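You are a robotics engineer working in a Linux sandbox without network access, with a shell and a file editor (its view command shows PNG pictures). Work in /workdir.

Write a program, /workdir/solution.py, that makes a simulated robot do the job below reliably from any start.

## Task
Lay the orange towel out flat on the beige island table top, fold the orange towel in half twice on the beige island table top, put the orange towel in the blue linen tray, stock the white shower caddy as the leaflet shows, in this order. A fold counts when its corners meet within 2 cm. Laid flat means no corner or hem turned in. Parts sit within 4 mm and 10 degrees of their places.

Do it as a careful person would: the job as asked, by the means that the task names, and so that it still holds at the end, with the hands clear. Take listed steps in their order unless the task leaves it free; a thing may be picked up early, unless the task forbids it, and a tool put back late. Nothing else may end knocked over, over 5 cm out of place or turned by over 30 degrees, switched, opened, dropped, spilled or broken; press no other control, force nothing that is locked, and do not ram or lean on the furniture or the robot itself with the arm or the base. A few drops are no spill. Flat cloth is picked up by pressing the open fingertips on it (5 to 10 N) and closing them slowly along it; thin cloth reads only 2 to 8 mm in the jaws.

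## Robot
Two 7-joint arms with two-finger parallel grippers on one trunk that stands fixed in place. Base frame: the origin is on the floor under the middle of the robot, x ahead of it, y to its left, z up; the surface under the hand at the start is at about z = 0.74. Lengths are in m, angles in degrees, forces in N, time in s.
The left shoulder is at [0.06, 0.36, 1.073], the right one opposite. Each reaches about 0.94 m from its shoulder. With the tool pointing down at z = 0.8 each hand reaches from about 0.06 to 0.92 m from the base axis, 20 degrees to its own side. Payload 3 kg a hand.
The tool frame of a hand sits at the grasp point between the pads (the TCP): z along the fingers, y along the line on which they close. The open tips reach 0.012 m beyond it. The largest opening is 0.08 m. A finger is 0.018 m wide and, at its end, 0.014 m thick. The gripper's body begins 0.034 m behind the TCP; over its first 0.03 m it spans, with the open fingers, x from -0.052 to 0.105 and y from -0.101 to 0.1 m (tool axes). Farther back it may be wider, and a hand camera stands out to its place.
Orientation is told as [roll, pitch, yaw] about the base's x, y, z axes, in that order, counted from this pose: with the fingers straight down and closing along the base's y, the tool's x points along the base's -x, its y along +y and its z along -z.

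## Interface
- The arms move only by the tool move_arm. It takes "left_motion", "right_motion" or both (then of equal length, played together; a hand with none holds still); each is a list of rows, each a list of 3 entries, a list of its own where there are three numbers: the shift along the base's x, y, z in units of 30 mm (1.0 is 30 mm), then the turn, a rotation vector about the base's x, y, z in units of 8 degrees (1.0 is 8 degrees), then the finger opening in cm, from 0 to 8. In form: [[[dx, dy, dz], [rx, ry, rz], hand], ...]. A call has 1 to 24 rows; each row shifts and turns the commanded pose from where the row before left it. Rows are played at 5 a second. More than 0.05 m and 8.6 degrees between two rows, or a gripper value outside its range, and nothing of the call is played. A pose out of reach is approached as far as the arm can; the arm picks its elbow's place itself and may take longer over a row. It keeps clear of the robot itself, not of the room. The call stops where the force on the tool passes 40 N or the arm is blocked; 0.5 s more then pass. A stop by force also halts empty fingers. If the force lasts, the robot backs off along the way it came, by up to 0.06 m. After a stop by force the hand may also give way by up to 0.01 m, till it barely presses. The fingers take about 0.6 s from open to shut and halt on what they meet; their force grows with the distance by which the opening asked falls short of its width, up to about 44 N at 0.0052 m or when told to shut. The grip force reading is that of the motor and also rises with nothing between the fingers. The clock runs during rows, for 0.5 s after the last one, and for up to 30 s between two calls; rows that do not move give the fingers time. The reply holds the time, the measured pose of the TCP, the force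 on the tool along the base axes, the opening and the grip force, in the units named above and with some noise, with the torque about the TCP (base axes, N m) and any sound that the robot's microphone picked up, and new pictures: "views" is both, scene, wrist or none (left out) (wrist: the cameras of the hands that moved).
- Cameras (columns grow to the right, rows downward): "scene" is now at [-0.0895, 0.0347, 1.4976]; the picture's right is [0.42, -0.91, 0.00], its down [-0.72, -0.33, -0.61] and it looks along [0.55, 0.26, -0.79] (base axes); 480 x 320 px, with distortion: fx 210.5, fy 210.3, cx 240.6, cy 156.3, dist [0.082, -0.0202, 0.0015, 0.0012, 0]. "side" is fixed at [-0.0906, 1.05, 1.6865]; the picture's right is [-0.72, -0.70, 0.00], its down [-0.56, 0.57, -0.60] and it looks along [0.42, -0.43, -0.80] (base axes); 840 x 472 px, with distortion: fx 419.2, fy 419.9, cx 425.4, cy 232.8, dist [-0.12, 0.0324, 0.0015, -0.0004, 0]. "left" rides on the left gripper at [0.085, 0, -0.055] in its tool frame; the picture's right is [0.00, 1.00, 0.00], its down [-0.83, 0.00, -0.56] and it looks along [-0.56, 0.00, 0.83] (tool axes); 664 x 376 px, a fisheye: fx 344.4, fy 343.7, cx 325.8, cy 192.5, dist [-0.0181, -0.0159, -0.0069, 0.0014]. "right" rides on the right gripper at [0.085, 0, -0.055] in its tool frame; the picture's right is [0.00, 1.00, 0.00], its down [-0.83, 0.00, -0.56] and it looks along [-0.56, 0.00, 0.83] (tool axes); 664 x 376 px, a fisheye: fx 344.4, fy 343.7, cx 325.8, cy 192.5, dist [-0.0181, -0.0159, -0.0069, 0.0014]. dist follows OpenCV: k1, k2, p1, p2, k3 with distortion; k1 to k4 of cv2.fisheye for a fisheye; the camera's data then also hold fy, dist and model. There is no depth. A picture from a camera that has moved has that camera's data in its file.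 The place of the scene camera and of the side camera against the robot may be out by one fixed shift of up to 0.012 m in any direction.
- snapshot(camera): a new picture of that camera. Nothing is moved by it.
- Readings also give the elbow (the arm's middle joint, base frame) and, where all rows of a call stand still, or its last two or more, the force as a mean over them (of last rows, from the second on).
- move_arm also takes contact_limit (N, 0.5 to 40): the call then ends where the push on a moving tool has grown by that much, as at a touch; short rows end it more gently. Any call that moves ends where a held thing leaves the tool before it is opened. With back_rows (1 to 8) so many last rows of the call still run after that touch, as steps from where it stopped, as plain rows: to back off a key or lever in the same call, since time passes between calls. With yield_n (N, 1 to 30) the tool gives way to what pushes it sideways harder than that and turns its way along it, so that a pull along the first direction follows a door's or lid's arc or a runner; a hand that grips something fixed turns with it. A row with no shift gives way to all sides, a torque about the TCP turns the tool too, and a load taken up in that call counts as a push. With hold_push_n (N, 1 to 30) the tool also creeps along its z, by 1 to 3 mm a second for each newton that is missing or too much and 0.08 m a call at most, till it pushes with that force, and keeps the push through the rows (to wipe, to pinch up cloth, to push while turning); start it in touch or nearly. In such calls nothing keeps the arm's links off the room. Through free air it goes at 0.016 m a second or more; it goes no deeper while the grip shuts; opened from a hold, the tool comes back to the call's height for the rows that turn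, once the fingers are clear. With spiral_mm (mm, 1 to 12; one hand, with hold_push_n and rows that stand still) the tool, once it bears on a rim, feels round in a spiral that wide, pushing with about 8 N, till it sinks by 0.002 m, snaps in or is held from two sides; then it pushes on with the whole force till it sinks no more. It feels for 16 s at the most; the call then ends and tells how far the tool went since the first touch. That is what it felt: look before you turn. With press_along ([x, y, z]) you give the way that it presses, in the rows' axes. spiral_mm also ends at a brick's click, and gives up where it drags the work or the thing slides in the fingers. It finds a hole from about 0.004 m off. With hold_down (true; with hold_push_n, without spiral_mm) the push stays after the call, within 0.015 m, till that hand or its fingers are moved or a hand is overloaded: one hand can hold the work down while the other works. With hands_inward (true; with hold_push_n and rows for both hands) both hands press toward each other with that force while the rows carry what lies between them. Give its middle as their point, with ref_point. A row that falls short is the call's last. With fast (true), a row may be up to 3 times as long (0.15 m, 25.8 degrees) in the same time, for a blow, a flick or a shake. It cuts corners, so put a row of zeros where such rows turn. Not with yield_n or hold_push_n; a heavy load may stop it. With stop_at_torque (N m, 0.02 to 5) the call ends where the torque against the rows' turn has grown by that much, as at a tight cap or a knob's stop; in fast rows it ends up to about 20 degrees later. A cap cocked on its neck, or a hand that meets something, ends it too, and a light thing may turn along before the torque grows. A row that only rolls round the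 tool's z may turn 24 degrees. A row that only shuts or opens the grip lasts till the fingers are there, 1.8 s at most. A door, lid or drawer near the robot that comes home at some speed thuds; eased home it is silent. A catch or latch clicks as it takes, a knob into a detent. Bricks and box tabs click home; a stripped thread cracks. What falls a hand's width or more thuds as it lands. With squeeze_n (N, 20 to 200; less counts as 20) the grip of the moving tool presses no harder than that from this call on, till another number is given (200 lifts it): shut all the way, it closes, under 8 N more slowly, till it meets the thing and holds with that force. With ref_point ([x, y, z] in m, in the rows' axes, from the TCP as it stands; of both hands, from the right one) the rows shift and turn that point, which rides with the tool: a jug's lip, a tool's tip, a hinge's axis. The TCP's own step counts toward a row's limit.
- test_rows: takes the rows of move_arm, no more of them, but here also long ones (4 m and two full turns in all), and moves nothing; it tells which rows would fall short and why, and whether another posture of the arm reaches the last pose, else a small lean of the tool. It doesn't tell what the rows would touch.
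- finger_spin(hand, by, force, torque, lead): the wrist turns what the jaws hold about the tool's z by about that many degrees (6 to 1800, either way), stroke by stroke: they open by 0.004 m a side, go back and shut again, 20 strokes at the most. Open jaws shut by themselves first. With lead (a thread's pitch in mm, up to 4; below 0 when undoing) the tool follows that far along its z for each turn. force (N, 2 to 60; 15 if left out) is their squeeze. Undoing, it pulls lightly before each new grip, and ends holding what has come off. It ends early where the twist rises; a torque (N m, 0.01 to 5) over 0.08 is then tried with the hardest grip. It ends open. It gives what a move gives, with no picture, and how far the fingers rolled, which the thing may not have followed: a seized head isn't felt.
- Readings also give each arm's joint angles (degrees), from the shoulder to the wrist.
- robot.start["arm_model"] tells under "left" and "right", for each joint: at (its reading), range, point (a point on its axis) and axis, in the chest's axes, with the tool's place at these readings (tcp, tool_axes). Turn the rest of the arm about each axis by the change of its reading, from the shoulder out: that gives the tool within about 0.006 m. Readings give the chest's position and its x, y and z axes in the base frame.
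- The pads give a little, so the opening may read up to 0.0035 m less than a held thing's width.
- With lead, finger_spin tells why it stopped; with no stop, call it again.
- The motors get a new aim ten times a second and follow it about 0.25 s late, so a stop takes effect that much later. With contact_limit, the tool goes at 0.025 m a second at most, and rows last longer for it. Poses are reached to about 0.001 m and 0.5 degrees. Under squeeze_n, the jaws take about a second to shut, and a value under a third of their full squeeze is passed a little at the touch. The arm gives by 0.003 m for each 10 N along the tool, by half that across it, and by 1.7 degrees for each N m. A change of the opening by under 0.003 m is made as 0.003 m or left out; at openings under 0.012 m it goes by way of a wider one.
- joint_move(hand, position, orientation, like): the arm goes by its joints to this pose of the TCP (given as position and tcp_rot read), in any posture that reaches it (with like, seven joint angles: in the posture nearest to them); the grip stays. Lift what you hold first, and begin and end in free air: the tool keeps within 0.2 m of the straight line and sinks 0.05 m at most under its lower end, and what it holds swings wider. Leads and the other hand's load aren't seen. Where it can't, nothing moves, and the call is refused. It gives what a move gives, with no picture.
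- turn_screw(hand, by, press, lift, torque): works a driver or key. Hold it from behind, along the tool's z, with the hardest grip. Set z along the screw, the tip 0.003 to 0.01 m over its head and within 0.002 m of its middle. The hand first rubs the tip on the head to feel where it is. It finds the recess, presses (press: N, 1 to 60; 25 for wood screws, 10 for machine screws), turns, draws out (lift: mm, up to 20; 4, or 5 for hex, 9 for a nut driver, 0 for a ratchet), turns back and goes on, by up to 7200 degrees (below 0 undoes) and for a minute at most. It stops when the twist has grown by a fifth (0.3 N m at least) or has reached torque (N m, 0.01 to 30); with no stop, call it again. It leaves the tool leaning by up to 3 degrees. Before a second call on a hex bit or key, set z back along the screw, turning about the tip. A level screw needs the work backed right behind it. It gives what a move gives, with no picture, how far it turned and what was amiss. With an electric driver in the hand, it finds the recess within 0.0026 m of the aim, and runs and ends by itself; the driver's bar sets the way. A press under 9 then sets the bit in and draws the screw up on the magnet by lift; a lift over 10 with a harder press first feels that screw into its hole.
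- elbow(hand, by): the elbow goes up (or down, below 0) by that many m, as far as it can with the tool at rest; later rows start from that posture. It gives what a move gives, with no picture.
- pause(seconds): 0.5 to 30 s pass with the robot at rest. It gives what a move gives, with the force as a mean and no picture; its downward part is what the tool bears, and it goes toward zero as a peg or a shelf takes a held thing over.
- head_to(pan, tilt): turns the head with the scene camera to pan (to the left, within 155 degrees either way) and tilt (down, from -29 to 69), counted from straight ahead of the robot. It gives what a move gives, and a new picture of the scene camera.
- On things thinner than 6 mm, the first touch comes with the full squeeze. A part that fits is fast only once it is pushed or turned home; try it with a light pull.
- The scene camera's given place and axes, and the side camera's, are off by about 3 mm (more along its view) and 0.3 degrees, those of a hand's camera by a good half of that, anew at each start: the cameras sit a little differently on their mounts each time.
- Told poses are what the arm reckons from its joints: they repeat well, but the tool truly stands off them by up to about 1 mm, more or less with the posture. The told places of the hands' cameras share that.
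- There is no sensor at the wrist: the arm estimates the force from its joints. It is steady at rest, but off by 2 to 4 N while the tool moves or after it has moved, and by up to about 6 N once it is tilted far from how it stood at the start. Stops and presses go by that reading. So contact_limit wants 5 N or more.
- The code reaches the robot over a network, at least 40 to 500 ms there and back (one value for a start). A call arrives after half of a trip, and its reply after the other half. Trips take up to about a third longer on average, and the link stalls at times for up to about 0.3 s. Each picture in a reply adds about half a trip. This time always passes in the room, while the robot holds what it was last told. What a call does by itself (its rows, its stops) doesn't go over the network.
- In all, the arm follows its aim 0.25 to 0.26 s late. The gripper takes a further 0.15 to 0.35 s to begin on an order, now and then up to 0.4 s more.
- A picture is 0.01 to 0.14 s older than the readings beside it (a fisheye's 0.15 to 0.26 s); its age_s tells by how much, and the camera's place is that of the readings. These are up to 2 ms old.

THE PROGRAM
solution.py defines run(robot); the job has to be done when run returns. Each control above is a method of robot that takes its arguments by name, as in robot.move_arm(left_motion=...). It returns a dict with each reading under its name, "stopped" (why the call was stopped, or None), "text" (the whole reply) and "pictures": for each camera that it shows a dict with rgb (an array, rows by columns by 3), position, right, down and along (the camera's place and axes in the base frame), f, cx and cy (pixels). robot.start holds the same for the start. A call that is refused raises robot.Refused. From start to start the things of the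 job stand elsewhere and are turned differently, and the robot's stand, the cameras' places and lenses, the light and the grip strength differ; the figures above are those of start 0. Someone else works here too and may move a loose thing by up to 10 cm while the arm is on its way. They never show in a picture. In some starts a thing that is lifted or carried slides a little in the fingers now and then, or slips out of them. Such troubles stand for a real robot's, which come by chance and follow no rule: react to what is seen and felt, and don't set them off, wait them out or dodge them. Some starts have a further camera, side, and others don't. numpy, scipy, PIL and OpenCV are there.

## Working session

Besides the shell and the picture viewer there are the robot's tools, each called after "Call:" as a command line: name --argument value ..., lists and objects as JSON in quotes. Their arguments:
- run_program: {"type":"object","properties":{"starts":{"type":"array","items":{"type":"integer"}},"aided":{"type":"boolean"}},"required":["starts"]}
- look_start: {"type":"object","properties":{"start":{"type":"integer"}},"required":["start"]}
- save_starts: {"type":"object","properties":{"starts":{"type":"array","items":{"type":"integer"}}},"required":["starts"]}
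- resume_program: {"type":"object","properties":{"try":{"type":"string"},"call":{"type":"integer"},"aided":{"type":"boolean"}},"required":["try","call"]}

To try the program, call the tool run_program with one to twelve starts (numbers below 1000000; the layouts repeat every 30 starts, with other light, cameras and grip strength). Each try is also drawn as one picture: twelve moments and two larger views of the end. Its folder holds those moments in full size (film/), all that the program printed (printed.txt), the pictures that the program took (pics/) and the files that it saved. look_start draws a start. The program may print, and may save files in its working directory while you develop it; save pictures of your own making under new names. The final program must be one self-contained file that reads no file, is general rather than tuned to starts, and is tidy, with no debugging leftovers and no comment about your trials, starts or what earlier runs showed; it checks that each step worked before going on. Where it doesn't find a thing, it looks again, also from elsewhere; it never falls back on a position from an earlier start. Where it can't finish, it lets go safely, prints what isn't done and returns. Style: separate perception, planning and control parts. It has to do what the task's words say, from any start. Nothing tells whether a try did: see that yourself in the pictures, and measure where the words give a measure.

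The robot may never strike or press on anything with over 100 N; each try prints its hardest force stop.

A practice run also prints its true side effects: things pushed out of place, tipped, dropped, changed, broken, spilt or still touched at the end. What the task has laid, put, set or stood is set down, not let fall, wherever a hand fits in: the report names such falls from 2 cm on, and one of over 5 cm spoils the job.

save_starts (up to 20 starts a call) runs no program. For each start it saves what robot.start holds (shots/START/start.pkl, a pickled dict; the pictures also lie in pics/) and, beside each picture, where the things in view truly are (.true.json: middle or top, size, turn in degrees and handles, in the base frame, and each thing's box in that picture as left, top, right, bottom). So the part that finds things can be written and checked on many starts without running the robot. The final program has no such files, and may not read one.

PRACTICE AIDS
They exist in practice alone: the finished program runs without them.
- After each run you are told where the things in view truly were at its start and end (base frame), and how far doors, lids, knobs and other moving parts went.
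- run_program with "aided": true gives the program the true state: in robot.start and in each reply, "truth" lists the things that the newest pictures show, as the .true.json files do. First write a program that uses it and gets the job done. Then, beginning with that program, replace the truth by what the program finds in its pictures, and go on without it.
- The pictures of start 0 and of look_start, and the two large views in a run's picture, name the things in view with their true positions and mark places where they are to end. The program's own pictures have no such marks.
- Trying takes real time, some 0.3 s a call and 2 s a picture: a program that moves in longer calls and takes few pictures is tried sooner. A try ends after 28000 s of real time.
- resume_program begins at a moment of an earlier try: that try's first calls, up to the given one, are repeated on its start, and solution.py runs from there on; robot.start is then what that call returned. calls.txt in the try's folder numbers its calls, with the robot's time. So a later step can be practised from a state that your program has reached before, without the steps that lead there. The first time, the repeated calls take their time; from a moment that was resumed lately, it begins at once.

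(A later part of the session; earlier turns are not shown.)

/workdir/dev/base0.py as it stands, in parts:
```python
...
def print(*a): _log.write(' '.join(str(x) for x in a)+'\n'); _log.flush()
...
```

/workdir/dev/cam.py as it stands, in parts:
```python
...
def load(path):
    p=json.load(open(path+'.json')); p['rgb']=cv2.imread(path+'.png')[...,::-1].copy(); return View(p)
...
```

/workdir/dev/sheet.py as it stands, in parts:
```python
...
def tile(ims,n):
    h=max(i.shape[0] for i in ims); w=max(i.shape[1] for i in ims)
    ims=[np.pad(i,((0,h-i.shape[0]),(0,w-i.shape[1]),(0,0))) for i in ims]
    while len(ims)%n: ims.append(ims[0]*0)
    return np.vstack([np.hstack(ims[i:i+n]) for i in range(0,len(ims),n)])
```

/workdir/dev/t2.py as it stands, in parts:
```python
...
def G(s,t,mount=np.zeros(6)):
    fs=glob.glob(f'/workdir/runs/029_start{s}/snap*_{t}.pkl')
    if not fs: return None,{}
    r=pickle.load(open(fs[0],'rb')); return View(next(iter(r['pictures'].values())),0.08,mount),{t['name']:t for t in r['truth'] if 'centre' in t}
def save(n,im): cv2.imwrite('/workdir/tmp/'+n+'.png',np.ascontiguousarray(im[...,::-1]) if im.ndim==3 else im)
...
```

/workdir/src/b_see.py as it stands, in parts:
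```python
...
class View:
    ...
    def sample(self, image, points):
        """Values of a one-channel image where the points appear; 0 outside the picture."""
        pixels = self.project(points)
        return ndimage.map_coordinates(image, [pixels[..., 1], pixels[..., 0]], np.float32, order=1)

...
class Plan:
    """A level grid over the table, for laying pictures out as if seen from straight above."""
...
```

```bash
cd /workdir/dev; for f in cam.py sheet.py show.py multi.py summ.py t2.py t3.py t4.py e11.py e12.py e13.py e16.py e17.py; do echo "#### $f"; cat $f; done; ls ../runs | tr '\n' ' '
```

```text
#### cam.py
import numpy as np, cv2, json, pickle
class View:
    def __init__(s,p):
        s.rgb=np.asarray(p['rgb']); s.pos=np.array(p['position'],float)
        A=np.array([p['right'],p['down'],p['along']],float); u,_,vt=np.linalg.svd(A); s.A=u@vt
        s.f=np.array([p['f'],p.get('fy',p['f'])]); s.c=np.array([p['cx'],p['cy']]); s.k=np.array(p.get('dist',[0]*5),float); s.fish=p.get('model')=='fisheye'
    def project(s,P):
        q=(np.asarray(P,float)-s.pos)@s.A.T
        if s.fish:
            r=np.hypot(q[...,0],q[...,1])+1e-12; t=np.arctan2(r,q[...,2]); t2=np.minimum(t,1.35)**2
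            d=t*(1+t2*(s.k[0]+t2*(s.k[1]+t2*(s.k[2]+t2*s.k[3]))))
            return q[...,:2]*(d/r)[...,None]*s.f+s.c
        z=np.maximum(q[...,2],1e-3); x=q[...,0]/z; y=q[...,1]/z; r2=np.minimum(x*x+y*y,3)
        g=1+r2*(s.k[0]+r2*(s.k[1]+r2*s.k[4]))
        return np.stack([x*g+2*s.k[2]*x*y+s.k[3]*(r2+2*x*x),y*g+s.k[2]*(r2+2*y*y)+2*s.k[3]*x*y],-1)*s.f+s.c
    def rays(s,px):
        m=(np.asarray(px,float)-s.c)/s.f
        if s.fish:
            d=np.hypot(m[...,0],m[...,1])+1e-12; t=d.copy()
            for _ in range(12):
                t2=np.minimum(t,1.35)**2; t=d/(1+t2*(s.k[0]+t2*(s.k[1]+t2*(s.k[2]+t2*s.k[3]))))
            q=np.concatenate([m*(np.sin(t)/d)[...,None],np.cos(t)[...,None]],-1)
        else:
            K=np.eye(3); u=cv2.undistortPoints(m.reshape(-1,1,2),K,s.k).reshape(m.shape)
            q=np.concatenate([u,np.ones(m.shape[:-1]+(1,))],-1); q/=np.linalg.norm(q,axis=-1,keepdims=True)
        return q@s.A
    def on_plane(s,px,z):
        d=s.rays(px); return s.pos+d*((z-s.pos[2])/d[...,2])[...,None]
    def ortho(s,x0,x1,y0,y1,z,res,img=None):
        X,Y=np.meshgrid(np.arange(x1,x0,-res),np.arange(y1,y0,-res),indexing='ij')
        uv=s.project(np.stack([X,Y,np.full_like(X,z)],-1)).astype(np.float32)
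        return cv2.remap(s.rgb if img is None else img,uv[...,0],uv[...,1],cv2.INTER_CUBIC)
def load(path):
    p=json.load(open(path+'.json')); p['rgb']=cv2.imread(path+'.png')[...,::-1].copy(); return View(p)
def save(n,im): cv2.imwrite('/workdir/tmp/'+n+'.png',np.ascontiguousarray(im[...,::-1]) if im.ndim==3 else im)
def grid(im,x1,y1,res,step=0.05,col=(255,0,0)):
    im=im.copy()
    for x in np.arange(np.floor(x1/step)*step,x1-im.shape[0]*res,-step):
        r=int(round((x1-x)/res)); cv2.line(im,(0,r),(12,r),col); cv2.putText(im,f'{x:.2f}',(13,r+4),0,0.35,col)
        for y in np.arange(np.floor(y1/step)*step,y1-im.shape[1]*res,-step):
            c=int(round((y1-y)/res)); cv2.drawMarker(im,(c,r),col,0,5)
    for y in np.arange(np.floor(y1/step)*step,y1-im.shape[1]*res,-step):
        c=int(round((y1-y)/res)); cv2.putText(im,f'{y:.2f}',(c-12,10),0,0.35,col)
    return im
#### sheet.py
import sys,glob,pickle,numpy as np,cv2
sys.path.insert(0,'/workdir/dev')
from cam import *
def snap(f):
    r=pickle.load(open(f,'rb')); v=View(next(iter(r['pictures'].values()))); T=[t for t in r.get('truth',[]) or [] if t['name']=='orange towel']
    return v,(np.array(T[0]['own_corners']) if T else None)
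def marked(f,scale=1):
    v,c=snap(f); im=cv2.resize(v.rgb,None,fx=scale,fy=scale,interpolation=cv2.INTER_CUBIC)
    if c is not None:
        for i,p in enumerate(v.project(c)*scale): cv2.circle(im,tuple(int(a) for a in p),6,(0,0,255),1); cv2.putText(im,str(i),(int(p[0])+6,int(p[1])),0,0.4,(0,0,255))
    return im
def top(f,x0=0.25,x1=0.85,y0=0.1,y1=0.58,res=0.0012,z=0.745):
    v,c=snap(f); im=v.ortho(x0,x1,y0,y1,z,res)
    if c is not None:
        for i,q in enumerate(v.on_plane(v.project(c),z)):
            p=(int((y1-q[1])/res),int((x1-q[0])/res)); cv2.circle(im,p,8,(0,0,255),1); cv2.putText(im,str(i),(p[0]+8,p[1]),0,0.4,(0,0,255))
    return im
def tile(ims,n):
    h=max(i.shape[0] for i in ims); w=max(i.shape[1] for i in ims)
    ims=[np.pad(i,((0,h-i.shape[0]),(0,w-i.shape[1]),(0,0))) for i in ims]
    while len(ims)%n: ims.append(ims[0]*0)
    return np.vstack([np.hstack(ims[i:i+n]) for i in range(0,len(ims),n)])
#### show.py
import sys; sys.path.insert(0,'/workdir/dev')
from sheet import *
d=sorted(glob.glob('/workdir/runs/*'))[-1] if len(sys.argv)<2 else glob.glob('/workdir/runs/'+sys.argv[1])[0]
print(d); W=int(sys.argv[2]) if len(sys.argv)>2 else 170
for l in open(d+'/log.txt'):
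    if ' right: ' in l and 'left: ' in l:
        a,b=l.split(' right: '); print(a[:W]); print('      right:',b[:W-25].rstrip())
    else: print(l[:W].rstrip())
ims=[]
for f in sorted(glob.glob(d+'/snap*')):
    if f.endswith('T.pkl'): ims.append(top(f,0.25,0.80,-0.11,0.58,0.00125)); continue
    im=marked(f)
    if '_side_' in f: im=im[20:340,200:700]
    elif 'scene' not in f: im=im[::-1,::-1]
    ims.append(cv2.resize(im,(552,int(552*im.shape[0]/im.shape[1])),interpolation=cv2.INTER_AREA))
save('a',tile(ims,3))
#### multi.py
import sys,re; sys.path.insert(0,'/workdir/dev')
from sheet import *
pre=sys.argv[1]; tags=sys.argv[2].split(','); n=int(sys.argv[3]) if len(sys.argv)>3 else 4; W=int(sys.argv[4]) if len(sys.argv)>4 else 400
ims=[]
for d in sorted(glob.glob(f'/workdir/runs/{pre}*'),key=lambda d:int(d.split('start')[1])):
    m=re.search(r'off \[(.*)\]',open(d+'/log.txt').read()); o=[float(x) for x in m.group(1).replace(',',' ').split()] if m else [0,0]
    for tag in tags:
        for f in sorted(glob.glob(d+f'/snap*{tag}.pkl')):
            if f.endswith('T.pkl'): im=top(f,0.25+o[0],0.85+o[0],0.03+o[1],0.58+o[1],0.55/W)
            else:
                im=marked(f)
                if 'side' in f: im=im[0:340,250:700]
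                elif 'scene' not in f: im=im[::-1,::-1]
                im=cv2.resize(im,(W,int(W*im.shape[0]/im.shape[1])),interpolation=cv2.INTER_AREA)
            im=np.ascontiguousarray(im); cv2.putText(im,d.split('start')[1]+' '+f.split('_')[-1][:-4],(4,16),0,0.55,(255,0,0),2); ims.append(im)
save('a',tile(ims,n))
#### summ.py
import pickle, json, glob, numpy as np, cv2
def things(s):
    d={}
    for f in glob.glob(f'shots/{s}/pics/*.true.json'):
        for t in json.load(open(f))['things']:
            d[t['name']+('_top' if 'top' in t else '')]=t
    return d
if __name__=='__main__':
  for s in range(30):
    st=pickle.load(open(f'shots/{s}/start.pkl','rb'))
    print('==',s,list(st['pictures']),st['left_position'],st['right_position'],st['head pan, tilt'],st['chest position'])
    for k,t in sorted(things(s).items()):
        print('   ',k,t.get('centre',t.get('top')),t.get('size'),t.get('yaw'),t.get('tilt'),t.get('lies_open',''))
#### t2.py
import sys,time,glob,pickle
exec(open('/workdir/src/a_head.py').read()+open('/workdir/src/b_see.py').read())
np.set_printoptions(precision=1,suppress=True,linewidth=200)
starts=[100,30,35,38,48,49,52,53,56,57,58,42]
def G(s,t,mount=np.zeros(6)):
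    fs=glob.glob(f'/workdir/runs/029_start{s}/snap*_{t}.pkl')
    if not fs: return None,{}
    r=pickle.load(open(fs[0],'rb')); return View(next(iter(r['pictures'].values())),0.08,mount),{t['name']:t for t in r['truth'] if 'centre' in t}
def save(n,im): cv2.imwrite('/workdir/tmp/'+n+'.png',np.ascontiguousarray(im[...,::-1]) if im.ndim==3 else im)
if __name__=='__main__':
  res=[]; mounts={}
  for s in starts:
    T={}; V={}
    for t in ['over']+[f'survey{i}' for i in range(4)]+[f'caddy{i}' for i in range(4)]: V[t],t2=G(s,t); T.update(t2)
    c=np.array(T['white shower caddy']['centre']); o=c-[0.561,0.7,0.767]
    t0=time.time(); rough=spot_caddy([V[f'survey{i}'] for i in range(4)],o+[0.27,0.4,0],o+[0.8,1.05,0]); t1=time.time()
    vs=[V[f'caddy{i}'] for i in range(4)]+[V[f'survey{i}'] for i in range(4)]
    a=fit_caddy(rough,vs[1:2],[],np.zeros(6))
    cad,m=fit_caddy(rough,vs,[],np.zeros(6),True); mounts[s]=(cad,m)
    each=[(fit_caddy(cad,[v],[],m) or [[c*np.nan]])[0][0][:2]-c[:2] for v in vs]
    print(s,'rough',(rough[0]-c)[:2]*1e3,'single',(a[0][0]-c)[:2]*1e3,'cal',(cad[0]-c)[:2]*1e3,round(heading(cad[1][:,0]),2),'m',m[:3]*1e3,m[3:]*10,'sd',np.nanstd(each,0)*1e3,round(t1-t0,1),round(time.time()-t1,1))
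    for v in vs[:4]:
        i,px=rim_pixels(v,cad,[],0.0015); r=np.full(len(RIM_POINTS),np.nan); r[i]=(((v.on_level(px,cad[0][2])-cad[0])@cad[1]-RIM_POINTS[i])*RIM_INWARD[i]).sum(1); res.append(r)
  pickle.dump(mounts,open('/workdir/tmp/mounts.pkl','wb'))
  r=np.nanmedian(res,0); k=0; np.set_printoptions(precision=2)
  for it in ITEMS:
    n=24 if it.round else 26; N=RIM_INWARD[k:k+n,:2]; A=np.hstack([N,np.abs(N) if not it.round else np.ones((n,1))]); ok=~np.isnan(r[k:k+n]); print(it.name,np.linalg.lstsq(A[ok],r[k:k+n][ok],rcond=None)[0]*1e3); k+=n
#### t3.py
from t2 import *
mounts=pickle.load(open('/workdir/tmp/mounts.pkl','rb'))
def desc(it,p):
    up=p[1][:,2]; tilt=np.degrees(np.arccos(np.clip(up[2],-1,1))); return f't{tilt:.0f} '+(f'up{heading(up):.0f}' if tilt>45 else '')+('' if it.round else f' y{heading(p[1][:,0]):.1f}')
for s in (starts if len(sys.argv)<2 else map(int,sys.argv[1:])):
    cad,m=mounts[s]; T={}; V={}
    for t in ['over']+[f'survey{i}' for i in range(4)]: V[t],t2=G(s,t,m); T.update(t2)
    c=np.array(T['white shower caddy']['centre']); o=c-[0.561,0.7,0.767]; bias=(cad[0]-c)*[1,1,0]
    print('==',s); P={}
    for it in ITEMS:
        t0=time.time(); p=find_item(it,list(V.values()),o+[0.25,0.35,0],o+[0.7,1.05,0],[caddy_solid(cad)]); P[it]=(p,time.time()-t0)
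    for it in ITEMS:
        p,dt=P[it]; t=T[it.name]
        if p is None: print('  ',it.colour,'NOT FOUND',t['centre'],t['tilt']); continue
        others=[caddy_solid(cad)]+[x for j in ITEMS if j is not it and P[j][0] is not None for x in j.solids(P[j][0])]
        vs=[v for v in (G(s,it.colour[:3]+str(y),m)[0] for y in (70,0)) if v]
        if len(vs)<2: vs=[V['survey2'],V['survey3']]+vs
        q=refine_item(it,p,vs,others)
        print(f'   {it.colour:7s}',(p[0]-t['centre']-bias)*1e3,desc(it,p),'| close',None if q is None else ((q[0]-t['centre']-bias)*1e3).round(1).tolist(),'' if q is None else desc(it,q),'| true',t['tilt'],t['yaw'] if t['tilt'] or not it.round else '',f'{dt:.1f}s')
#### t4.py
from t2 import *
from sheet import tile
COL={'pink':(255,0,128),'purple':(160,0,255),'blue':(0,255,255),'green':(0,255,0),'yellow':(255,255,0),'orange':(255,0,0)}
def over(v):
    im=(v.rgb*np.where(v.usable,1,0.6)[...,None]).astype(np.uint8)
    for c,k in COL.items():
        cs=cv2.findContours(v.mask(c),cv2.RETR_LIST,cv2.CHAIN_APPROX_NONE)[0]; cv2.drawContours(im,cs,-1,k,1)
    return im[::-1,::-1]
if __name__=='__main__':
    save('a',tile([over(G(*a.split(':'))[0]) for a in sys.argv[1:]],3))
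#### e11.py
def run(robot):
    b=X(robot); print('off [0 0]')
    R=rpy(0,0,0)
    b.go(left=[([0.62,0.30,0.9],R,8),([0.64,0.295,0.77],R,8),([0.64,0.295,0.759],R,8)])
    b.still([L],[8]*2,hold_push_n=4)
    p=b.pos(L); b.path({L:[(p+[0.006*i,0,0],R) for i in range(1,5)]},hold_push_n=4)
    b.go(left=(b.pos(L)+[0,0,0.08],R)); b.look('slid')
    c=b.corners(); i0=np.argsort(c[:,0])[:2]; i1=np.argsort(c[:,0])[2:]
    pr=c[i0,:2].mean(0)+[0.025,-0.006]; pl=c[i1,:2].mean(0)+[-0.025,-0.006]
    RL=rpy(0,-10,0); RR=rpy(0,0,0)
    b.go(left=([0.70,0.30,0.92],RL)); b.go(right=([0.33,0.2,0.9],RR))
    b.pinch({L:(pl,RL),Rr:(pr,RR)},w=5.5)
    def pair(y,z): return ([pl[0],y,z],RL),([pr[0],y,z],RR)
    b.both([pair(0.29,0.85),pair(0.29,0.92),pair(0.19,0.92)],step=0.03); b.say('up',L,Rr); b.snap('side','up')
    b.both([pair(0.19,0.905),pair(0.245,0.835),pair(0.30,0.778),pair(0.325,0.765)],step=0.025)
    b.say('laid',L,Rr); b.snap('side','laid'); b.release([L,Rr],4)
    b.go(right=([0.35,0.0,0.95],rpy(0,0,45)))
    home(b,L,[0.53,0.3,1.15],0,18); b.still([L],[8]); b.snap(L,'f1T')
    c=b.corners(); p=np.array([c[:,0].mean()-0.005,c[:,1].mean()+0.075])
    R=rpy(0,0,-90)
    b.pinch({L:(p,R)},w=6,z=0.763,f=10)
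    def at(x,z,t=0,y=0.26): return ([x,y,z],rv([0,-t,0])@R)
    b.go(left=[at(p[0],0.85),at(p[0],1.02)],step=0.03); b.snap('side','up2'); b.snap('scene','up2')
    b.go(left=[at(0.70,1.02,80)],step=0.03); b.still([L],[0]*3); b.snap('side','pitched')
    b.go(left=[at(0.70,1.0,80),at(0.63,0.91,80),at(0.575,0.85,80)],step=0.025); b.say('half',L); b.snap('side','half')
    b.go(left=[at(0.54,0.81,50),at(0.51,0.785,25)],step=0.025); b.say('laid',L); b.snap('side','laid2')
    b.still([L],[4]); b.go(left=[(b.pos(L)+[-0.03,0,0.05],None),([0.53,0.3,1.0],rpy(0,0,-40),8),([0.56,0.28,1.08],rpy(0,20,0),8)]); b.snap(L,'f2T')
#### e12.py
def run(robot):
    b=X(robot); print('off [0 0]')
    home(b,L,[0.5,0.4,1.05])
    mx=0.446
    pr=np.array([mx,0.147+0.025]); pl=np.array([mx,0.37-0.025])
    b.go(left=carry(L,[0.45,0.37,0.92],-90),right=carry(Rr,[0.42,0.13,0.92],90))
    b.pinch({L:(pl,pinchpose(L,pl,-90)),Rr:(pr,pinchpose(Rr,pr,90))},w=6.5,z=0.763,f=10)
    pair=lambda *a: linepair(b,*a)
    g=np.linalg.norm(pl-pr); m=(pl+pr)/2
    b.both([pair(*m,0.85,90,g),pair(*m,0.93,90,g),pair(0.58,0.27,0.93,90,g)],step=0.03); b.still([L,Rr],[0]*2)
    b.both([pair(0.58,0.27,0.915,90,g),pair(0.52,0.27,0.84,90,g),pair(0.46,0.27,0.785,90,g),pair(0.43,0.27,0.772,90,g)],step=0.025)
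    b.release([L,Rr],4)
    R=rpy(0,0,0)
    b.go(right=([0.42,0.05,0.95],rpy(0,0,45)),left=([0.55,0.36,0.9],R,3)); b.snap(L,'before')
    c=b.corners(); x=c[:,0].max()+0.009; y=c[:,1].mean()-0.03
    b.go(left=[([x+0.015,y,0.82],R),([x+0.015,y,0.765],R),([x+0.015,y,0.7535],R)]); b.say('down',L)
    for d in (0.012,0.024,0.036,0.048):
        b.go(left=([x-d,y,0.7535],R),step=0.004); b.say('push',L); b.snap(L,'p%d'%(d*1000))
    b.go(left=[([x-0.03,y,0.756],R),([x-0.02,y,0.85],R),([0.5,0.42,0.85],rpy(0,0,-90),8),([0.52,0.36,0.83],rpy(0,0,-90),8)]); b.snap(L,'side')
    b.look('f2',0.48,1.05)
#### e13.py
def run(robot):
    b=X(robot); print('off [0 0]')
    R=rpy(0,0,0)
    b.go(left=[([0.62,0.30,0.9],R,8),([0.64,0.295,0.77],R,8),([0.64,0.295,0.759],R,8)])
    b.still([L],[8]*2,hold_push_n=4)
    p=b.pos(L); b.path({L:[(p+[0.006*i,0,0],R) for i in range(1,5)]},hold_push_n=4)
    b.go(left=(b.pos(L)+[0,0,0.08],R)); b.look('slid')
    c=b.corners(); i0=np.argsort(c[:,0])[:2]; i1=np.argsort(c[:,0])[2:]
    pr=c[i0,:2].mean(0)+[0.025,0.006]; pl=c[i1,:2].mean(0)+[-0.025,0.006]
    RL=rpy(0,-10,0); RR=rpy(0,0,0)
    b.go(left=([0.70,0.30,0.92],RL)); b.go(right=([0.33,0.2,0.9],RR))
    b.pinch({L:(pl,RL),Rr:(pr,RR)},w=5.5)
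    def pair(y,z): return ([pl[0],y,z],RL),([pr[0],y,z],RR)
    b.both([pair(0.29,0.85),pair(0.29,0.92),pair(0.17,0.92)],step=0.03); b.say('up',L,Rr)
    b.both([pair(0.17,0.90),pair(0.22,0.865),pair(0.26,0.825),pair(0.31,0.778),pair(0.335,0.765)],step=0.025)
    b.say('laid',L,Rr); b.release([L,Rr],4)
    b.go(right=([0.35,0.0,0.95],rpy(0,0,45)))
    home(b,L,[0.53,0.3,1.15],0,18); b.still([L],[8]); b.snap(L,'f1T')
    b.go(left=([0.525,0.40,0.92],rpy(0,0,-90)),right=([0.525,0.12,0.92],rpy(0,0,90)))
    for ln in (0,10,15):
      for g in (0.12,0.11,0.10):
        rows={}
        for h,s in ((L,1),(Rr,-1)):
            Rt=rv([-s*ln,0,0])@rpy(0,0,-90*s); pt=np.array([0.525,0.26+s*g/2,0.80])
            rows[h+'_motion']=[[((pt-b.pos(h))/0.03).tolist(),(np.degrees(Rot.from_matrix(Rt@b.rot(h).T).as_rotvec())/8).tolist(),6]]
        print(ln,g,robot.test_rows(**rows)['text'][:400])
#### e16.py
def duo(c,a,g,ll,lr,roll=0):
    d=np.array([np.cos(np.radians(a)),np.sin(np.radians(a)),0]); n=np.cross([0,0,1],d)
    return (c+d*g/2,rv(d*roll)@rv(n*ll)@rpy(0,0,a-180)),(c-d*g/2,rv(d*roll)@rv(-n*lr)@rpy(0,0,a))
def test(b,P):
    rows={}
    for k,h in enumerate((L,Rr)):
        p,R=b.pos(h),b.rot(h); out=[]
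        for w in P:
            out.append([((w[k][0]-p)/0.03).tolist(),(np.degrees(Rot.from_matrix(w[k][1]@R.T).as_rotvec())/8).tolist(),8]); p,R=w[k]
        rows[h+'_motion']=out
    return b.r.test_rows(**rows)['text']
def run(robot):
    b=X(robot); o=np.array(b.truth['blue linen tray_top']['top'])-[0.49,0.015,0.744]; o[2]=0; b.o=o; print('off',o)
    far=o[1]<-0.2
    c=b.T(0.47 if far else 0.49,0.2 if far else 0.10,1.0)
    b.both([duo(c,90,0.25,8,8)]); b.both([duo(c,90,0.19,8,8)]); b.say('side',L,Rr)
    for s in ((1,) if far else (-1,1)):
      for g in (0.175,0.2):
        for ln in (0,12):
          for sw in (1,-1):
            x=0.45 if far else 0.49; y0=0.045 if far else 0.015
            c0=b.T(x,y0-sw*0.07,0.93); c1=b.T(x,y0+sw*0.06,0.90)
            P=[duo(c+(c0-c)*i/6,90+s*15*i,g,ln,ln) for i in range(1,7)]+[duo(c1,90+s*90,g,ln,ln)]
            print(s,g,ln,sw,test(b,P)[:330].replace('\n',' '))
    s=1 if far else -1
    c0=b.T(0.45 if far else 0.49,0.0,1.0)
    for i in range(1,7):
        b.both([duo(c+(c0-c)*i/6,90+s*15*i,0.19,12,12)])
    b.say('turned',L,Rr); print(b.last['left_elbow'],b.last['right_elbow']); b.snap('scene','t')
    if 'side' in robot.start['pictures']: b.snap('side','t')
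#### e17.py
def run(robot):
    b=X(robot); print('off [0 0]')
    home(b,L,[0.5,0.4,1.05])
    my=0.262; g=0.178
    D=lambda x,z,t=0: duo([x,my,z],90,g,4,4,-t)
    def rep(tag,cam='side'):
        r=robot.snapshot(camera=cam); b.take(r); b.n+=1; pickle.dump(dict(r),open(f'snap_{b.n:02d}_{cam}_{tag}.pkl','wb'))
        c=b.corners()[[1,2,3,0]]; print(f'{tag:8s} x',c[:,0],'rel',np.round((c[:,0]-c[0,0])*1000),'y',np.round((c[:,1]-c[0,1])*1000),'z',np.round((c[:,2]-0.74)*1000),'top',b.truth['orange towel']['top_z'])
    P=D(0.446,0.92); b.both([P])
    b.pinch({L:(P[0][0],P[0][1]),Rr:(P[1][0],P[1][1])},w=6.5,z=0.763,f=10)
    b.both([D(0.446,0.85),D(0.446,0.93),D(0.61,0.93,45)],step=0.03); b.still([L,Rr],[0]*2); b.say('hang',L,Rr); rep('hang')
    b.both([D(0.61,0.895,45),D(0.565,0.865,45),D(0.525,0.83,45)],step=0.02); rep('mid')
    b.both([D(0.50,0.795,25),D(0.485,0.775,15)],step=0.02); b.say('laid',L,Rr); rep('laid')
    b.still([L,Rr],[3]); b.both([tuple((w[0],w[1],3) for w in D(0.475,0.83,10))]); 
    c=b.corners(); x=c[:,0].max()+0.035
    b.both([tuple((w[0],w[1],0) for w in D(x,0.84))]); rep('free'); c=b.corners(); x=c[:,0].max()+0.014
    b.both([D(x+0.012,0.78),D(x+0.012,0.7535)],step=0.02)
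    x1=c[:,0].min()+0.014+0.003
    for xx in (x1+0.01,x1,x1-0.01):
        b.both([D(xx,0.7535)],step=0.004); rep('p%d'%(xx*1000))
    b.both([D(x1+0.02,0.755),D(x1+0.02,0.85)],step=0.02); rep('back')
    b.look('f2',0.5,1.05)
003_start0 004_start0 004_start1 004_start6 004_start9 005_start0 005_start1 006_start0 007_start0 008_start0 009_start0 009_start10 009_start12 009_start15 009_start16 009_start18 009_start21 009_start22 009_start27 009_start4 009_start6 009_start9 010_start9 011_start9 012_start9 013_start9 014_start9 015_start9 016_start9 017_start9 018_start9 019_start0 019_start22 020_start9 021_start9 022_start9 023_start9 024_start9 025_start9 026_start9 027_start9 028_start9 029_start100 029_start30 029_start35 029_start38 029_start42 029_start48 029_start49 029_start52 029_start53 029_start56 029_start57 029_start58 
```

```bash
cd /workdir; python dev/multi.py 009 tail,flaps 4 480; cp tmp/a.png tmp/b.png; python dev/multi.py 009 laidT 4 400; ls runs/009_start9 runs/009_start9/pics | head -60; cat runs/009_start9/log.txt | cut -c1-260
```

```text
runs/009_start9:
calls.txt
film
film.png
log.txt
pics
printed.txt
snap_01_right_tail.pkl
snap_02_side_taut.pkl
snap_03_right_taut.pkl
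snap_04_left_flaps.pkl
snap_05_side_slack.pkl
snap_06_side_taut2.pkl
snap_07_scene_taut2.pkl
snap_08_left_laidT.pkl
solution.py

runs/009_start9/pics:
000_left.json
000_left.png
000_right.json
000_right.png
000_scene.json
000_scene.png
000_side.json
000_side.png
009_right.json
009_right.png
016_side.json
016_side.png
017_right.json
017_right.png
022_left.json
022_left.png
029_side.json
029_side.png
032_side.json
032_side.png
033_scene.json
033_scene.png
040_left.json
040_left.png
VAR 3 r140
off [0. 0. 0.]
yaw -6.2906707733550125 0
[pinched] t=8 real=30 left: p=[0.4266, 0.3649, 0.7618] r=[0.2, 0.0, -6.3] F=[0.0, 1.3, 9.5] o=0.007 g=28.7 j=[-4.5, 18.1, 1.2, 158.8, -10.8, 3.0, 1.1]
   tail [[0.486, 0.372, 0.743], [0.495, 0.243, 0.755], [0.413, 0.449, 0.901], [0.424, 0.441, 1.083]] 0.19 1.113
[pinched] t=26 real=134 right: p=[0.4892, 0.2714, 0.7553] r=[-0.4, -0.3, 105.1] F=[0.8, -0.4, 8.8] o=0.0042 g=36.9 j=[49.9, 65.1, 9.2, 63.4, -10.7, 51.7, -44.7]
short right 0.006 [0.3987 0.0386 1.0241] [38.5, -0.8, 11.1, 126.6, 0.1, 54.8, -40.8]
stopped stopped in row 2 (left hand): the force on the tool changed by as much as was asked; the commanded pose now lies on the row's line, as far along as the tool got
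short left 0.038 [0.4001 0.5135 1.189 ] [0.0, -36.1, -18.7, 133.5, -10.7, 81.2, -104.1]
short right 0.027 [0.3994 0.0167 1.0239] [37.5, -3.7, 10.3, 130.3, 1.0, 53.5, -42.8]
[taut] t=31 real=168 left: p=[0.4001, 0.5135, 1.189] r=[0.1, -0.3, -90.4] F=[0.9, -4.9, -0.6] o=0.0053 g=22.7 j=[0.0, -36.1, -18.7, 133.5, -10.7, 81.2, -104.1] right: p=[0.3994, 0.0167, 1.0239] r=[0.2, 0.0, 90.0] F=[1.2, 4.7, -0.4] o=0.0042 g=37.0 j=[37.5, -3.
   taut [[0.383, 0.243, 0.893], [0.393, -0.006, 1.033], [0.362, 0.425, 0.994], [0.371, 0.525, 1.171]] 0.19 1.201
   taut [[0.387, 0.243, 0.892], [0.393, -0.006, 1.033], [0.366, 0.426, 0.993], [0.371, 0.525, 1.171]] 0.19 1.201
dist 0.5035157495243099
   flaps [[0.455, 0.225, 0.747], [0.594, 0.006, 0.808], [0.58, 0.43, 0.743], [0.671, 0.469, 0.743]] 0.49 0.808
[pinched] t=52 real=274 left: p=[0.4839, 0.2244, 0.7561] r=[-0.5, -0.3, -0.1] F=[2.2, -3.0, 8.3] o=0.0038 g=7.1 j=[30.1, 25.2, -8.4, 144.4, 21.1, 10.9, 1.7]
   slack [[0.464, 0.364, 1.302], [0.492, 0.132, 1.31], [0.44, 0.125, 0.862], [0.48, 0.362, 0.823]] 0.11 1.31
stopped stopped in row 1 (right hand): the force on the tool changed by as much as was asked; the commanded pose now lies on the row's line, as far along as the tool got
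short left 0.037 [0.4805 0.4182 1.2999] [22.8, -24.1, -22.9, 107.3, -9.2, 95.2, -43.9]
short right 0.037 [0.4792 0.1817 1.2996] [36.3, 24.1, 24.2, 56.2, -10.3, 90.6, -83.3]
[taut] t=63 real=324 left: p=[0.4805, 0.4182, 1.2999] r=[-0.1, 0.2, -44.8] F=[0.4, -2.9, -0.4] o=0.0038 g=7.7 j=[22.8, -24.1, -22.9, 107.3, -9.2, 95.2, -43.9] right: p=[0.4792, 0.1817, 1.2996] r=[-10.8, -0.8, 140.0] F=[1.9, 2.3, -0.9] o=0.0042 g=37.0 j=[36.3, 
   taut2 [[0.465, 0.432, 1.304], [0.49, 0.162, 1.309], [0.498, 0.122, 0.871], [0.456, 0.399, 0.826]] 0.1 1.309
   taut2 [[0.465, 0.432, 1.304], [0.49, 0.162, 1.309], [0.48, 0.132, 0.87], [0.468, 0.4, 0.825]] 0.1 1.309
dist 0.2305037631835908
[laid] t=71 real=367 left: p=[0.3196, 0.4153, 0.768] r=[-12.8, 8.0, -45.6] F=[-1.2, -0.2, 0.0] o=0.0032 g=5.7 j=[23.0, 11.7, -28.0, 166.9, 23.1, 19.2, -72.8] right: p=[0.3192, 0.1848, 0.769] r=[-0.3, 0.0, 139.7] F=[2.4, 1.4, 0.1] o=0.0038 g=37.1 j=[47.7, 39.2,
   laidT [[0.279, 0.427, 0.747], [0.288, 0.155, 0.757], [0.748, 0.125, 0.743], [0.751, 0.423, 0.743]] 0.96 0.759
[end] t=78 real=392 left: p=[0.5602, 0.3003, 1.1893] r=[0.1, 22.1, -0.1] F=[-0.4, -0.1, 0.7] o=0.0801 g=0.1 j=[27.1, 5.1, -22.4, 92.6, 3.6, 104.8, 4.5]
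```

View /workdir/start0/pics/000_side.png

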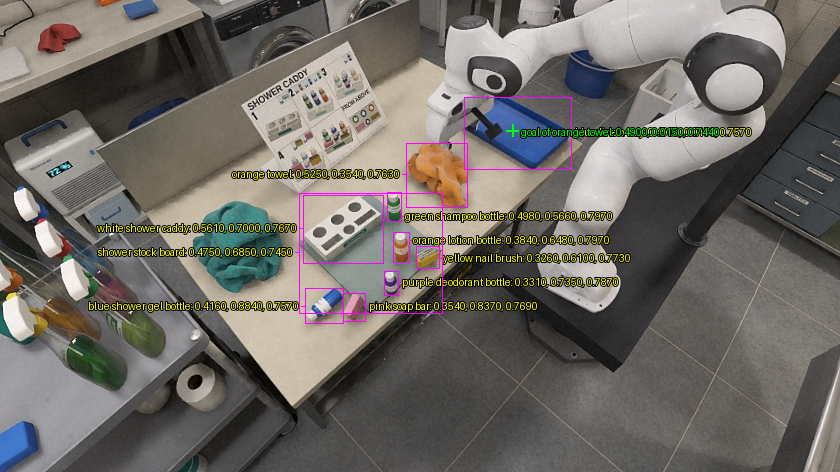

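View /workdir/tmp/b.png

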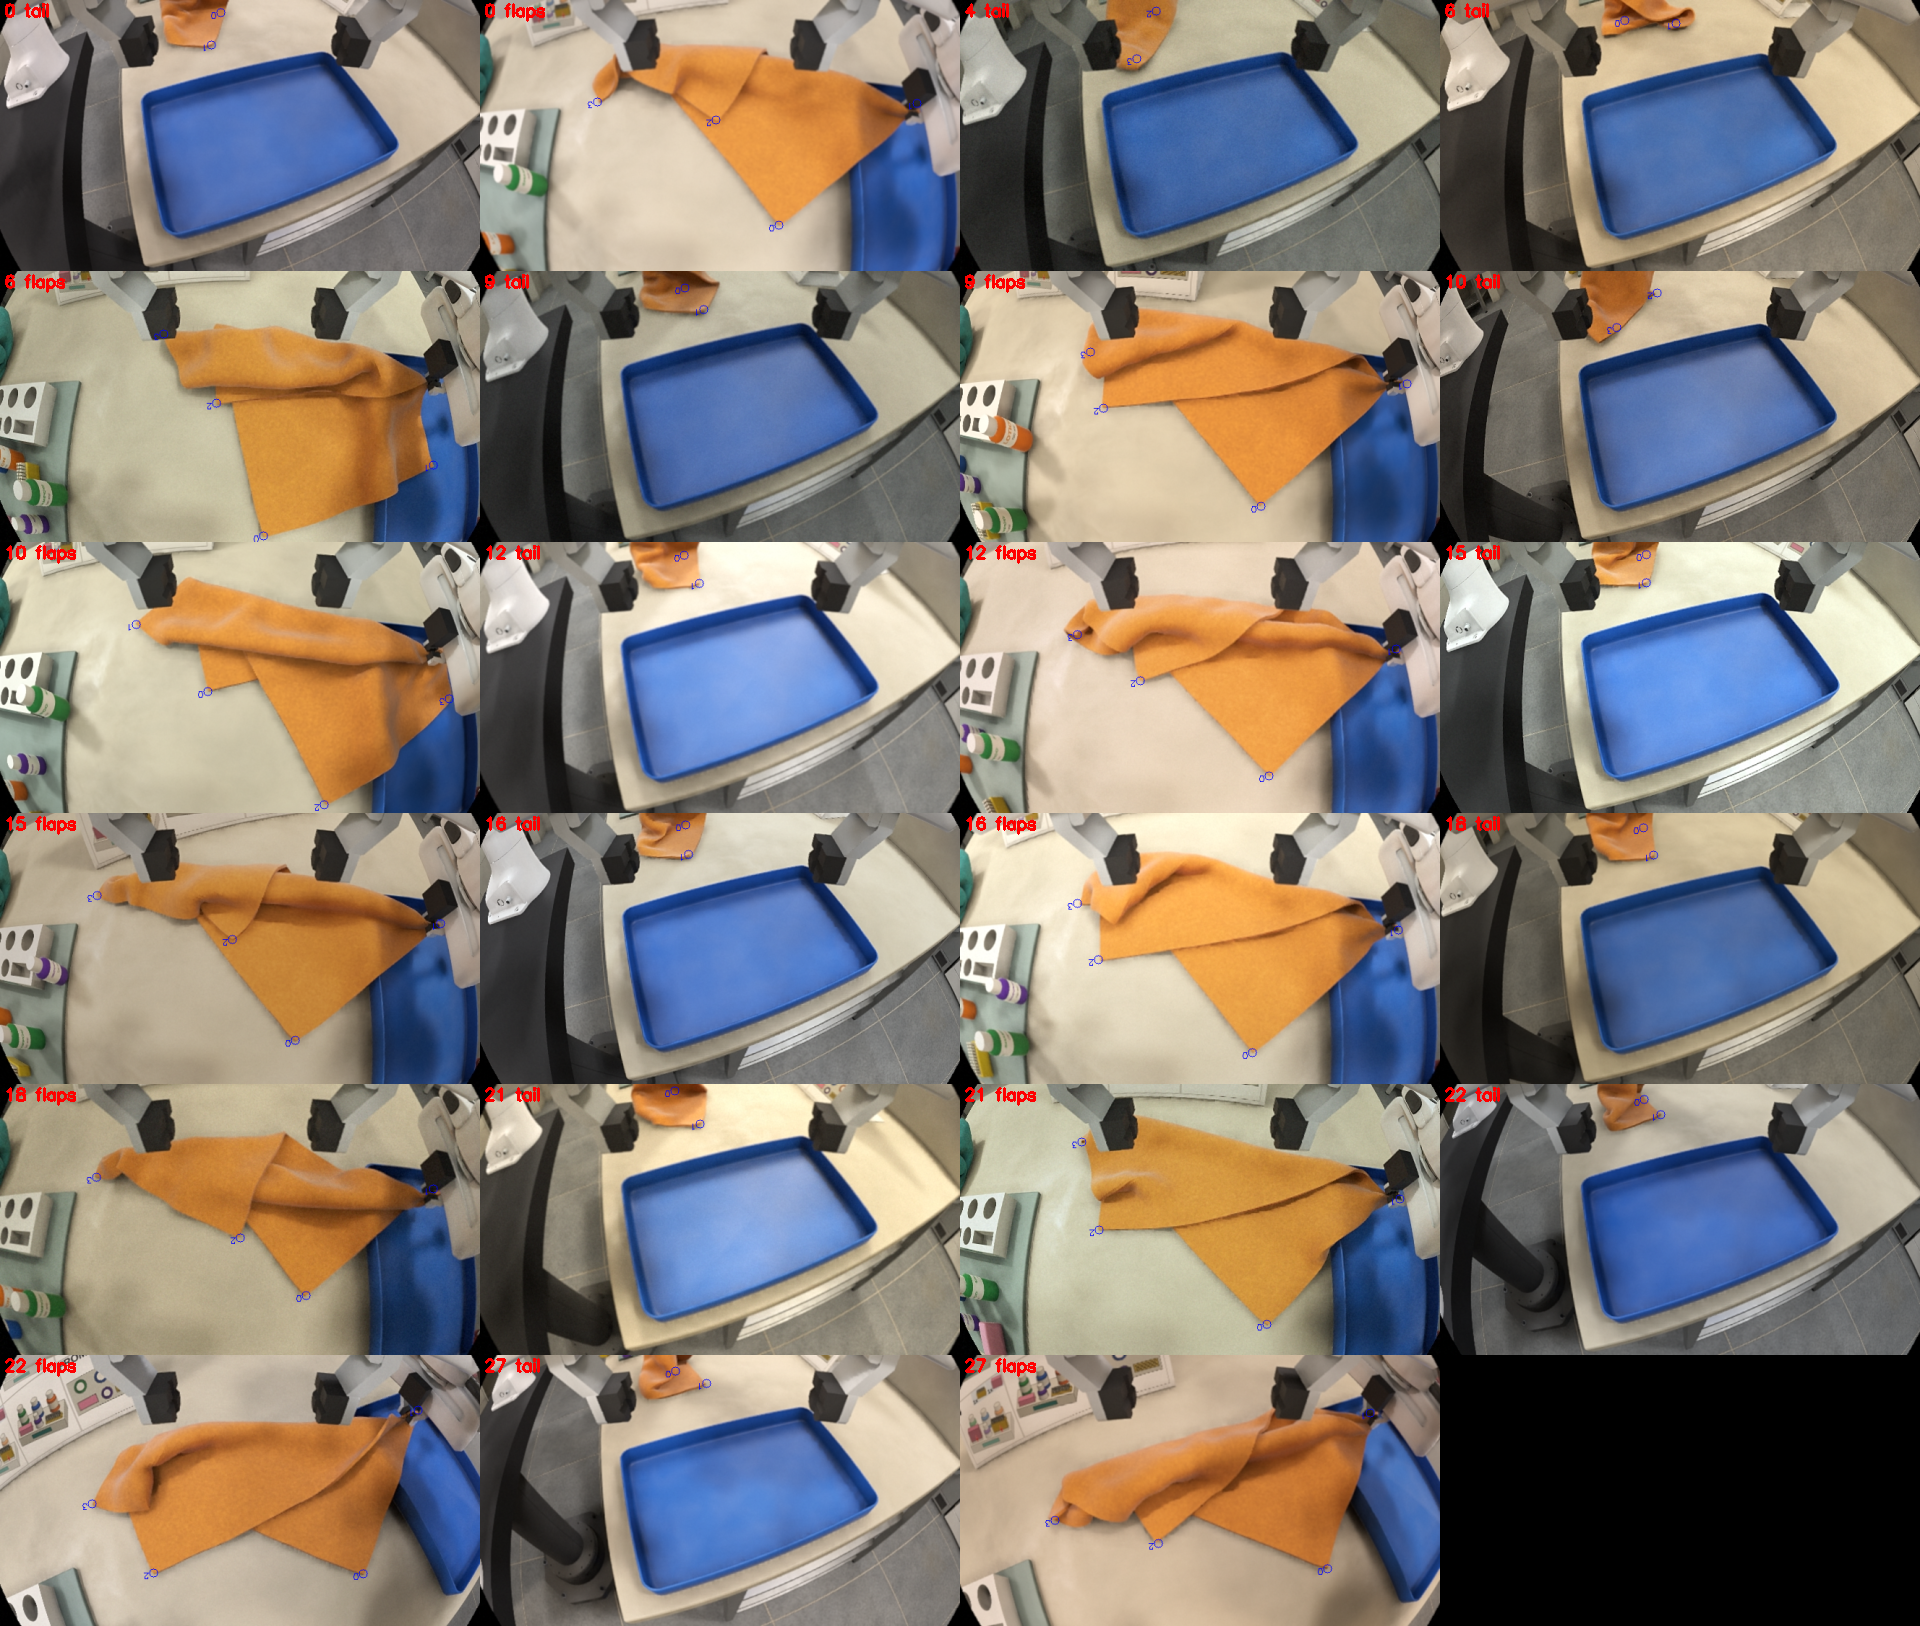

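View /workdir/tmp/a.png

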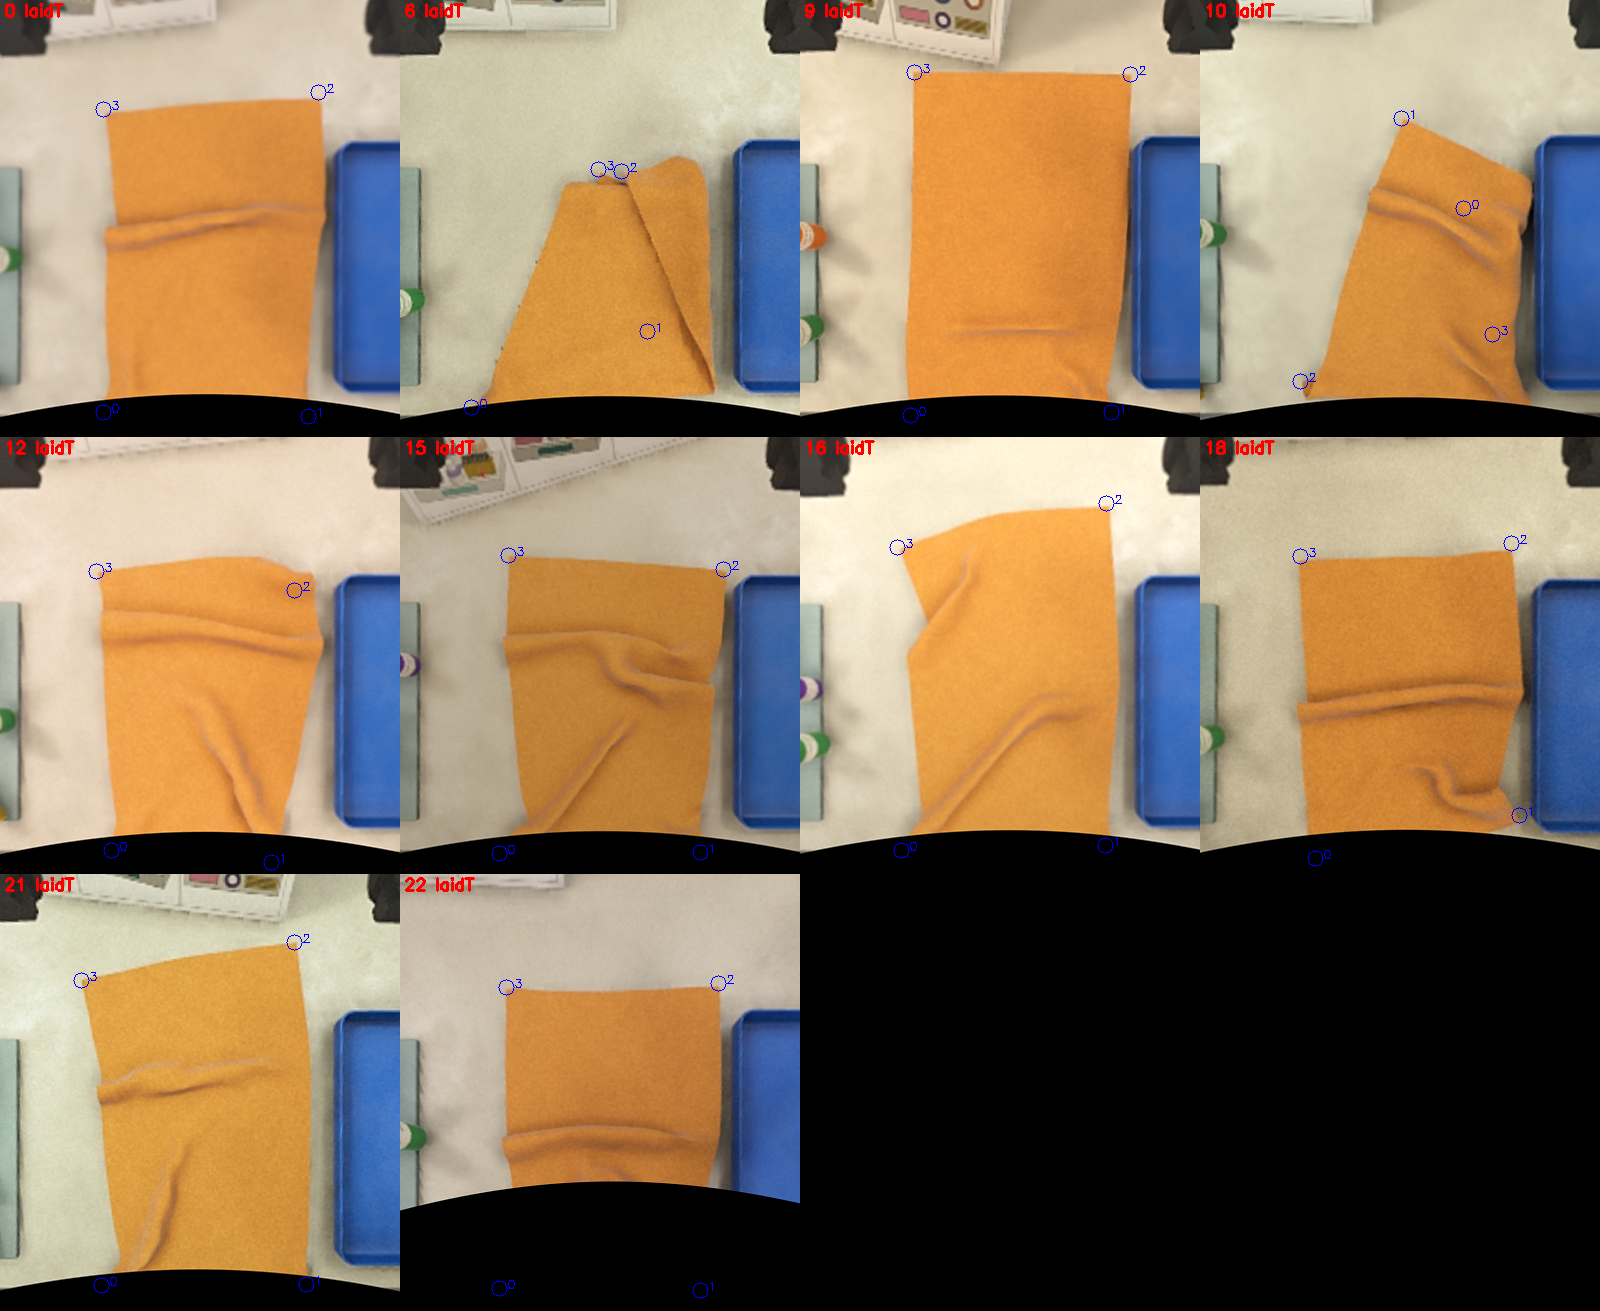

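```bash
cd /workdir/dev; cat > t5.py <<'E'
from t2 import *
from sheet import tile
def ortho(v,low,high,step,z):
    p=Plan(low,high,step,z); return np.dstack([v.sample(v.rgb[...,k].astype(np.float32),p.points) for k in range(3)]).astype(np.uint8)[::-1,::-1],p
if __name__=='__main__':
  ims=[]
  for s in (100,38,52):
    v,T=G(s,'over'); v2,_=G(s,'tray'); o=np.array(T['white shower caddy']['centre'])-[0.561,0.7,0.767]
    ims+=[ortho(v,o+[0.2,-0.15,0],o+[0.9,1.1,0],0.002,0.745)[0],ortho(v2,o+[0.2,-0.15,0],o+[0.9,1.1,0],0.002,0.745)[0],ortho(v,o+[0.35,0.15,0],o+[0.7,0.55,0],0.001,0.745)[0]]
    for name,p in dict(board=(0.45,0.79,0.75),board2=(0.61,0.57,0.75),table=(0.33,0.25,0.74),floor=(0.25,0.3,0.74),tray=(0.49,0.05,0.744),caddy=(0.52,0.67,0.784)).items():
        q=(o+p)[None]; w=v2 if name in('floor','tray') else v; print(s,name,[round(float(w.sample(a.astype(np.float32),q)[0]),2) for a in (w.chroma[...,0],w.chroma[...,1],w.light,w.hue,w.strength)])
  save('a',tile(ims,3))
E
python t5.py; cd ..; python - <<'E'
import pickle
for s in (0,2,4,7,8,10,21,22):
    st=pickle.load(open(f'shots/{s}/start.pkl','rb')); print(s,st['left_position'],st['left_tcp_rot'],st['right_position'],st['right_tcp_rot'],st['head pan, tilt'])
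E
```

```text
0 [0.3981, 0.4244, 1.0213] [0.1, -0.1, -0.1] [0.4848, 0.0264, 1.0318] [0.0, 0.0, -0.1] [25.0, 52.3]
2 [0.3134, 0.464, 1.0962] [0.0, 0.1, 0.1] [0.4772, 0.0874, 1.0967] [0.0, 0.0, 0.1] [27.0, 49.7]
4 [0.3603, 0.4364, 1.0305] [-0.2, 0.1, 0.0] [0.5475, 0.0265, 1.0309] [0.0, 0.0, 0.0] [29.7, 51.9]
7 [0.4525, 0.3638, 1.1033] [0.0, 0.0, 0.1] [0.5943, -0.1479, 1.092] [0.0, 0.0, 0.0] [2.9, 45.8]
8 [0.3622, 0.5036, 1.0358] [0.0, -0.1, 0.0] [0.4796, 0.0741, 1.0325] [0.0, 0.0, -0.1] [28.2, 52.1]
10 [0.1925, 0.7583, 1.0859] [0.0, 0.1, -0.1] [0.4074, 0.0477, 1.0575] [0.0, 0.0, 0.1] [17.6, 47.7]
21 [0.4698, 0.5006, 1.0391] [0.0, 0.0, 0.0] [0.6036, 0.0153, 1.0036] [0.0, 0.0, 0.0] [22.4, 52.0]
22 [0.4582, 0.2587, 1.0024] [0.0, 0.0, 0.0] [0.6091, -0.135, 1.016] [0.1, 0.0, 0.0] [2.8, 47.5]Traceback (most recent call last):
  File "/workdir/dev/t5.py", line 8, in <module>
    v,T=G(s,'over'); v2,_=G(s,'tray'); o=np.array(T['white shower caddy']['centre'])-[0.561,0.7,0.767]
                                                  ~^^^^^^^^^^^^^^^^^^^^^^
KeyError: 'white shower caddy'
```

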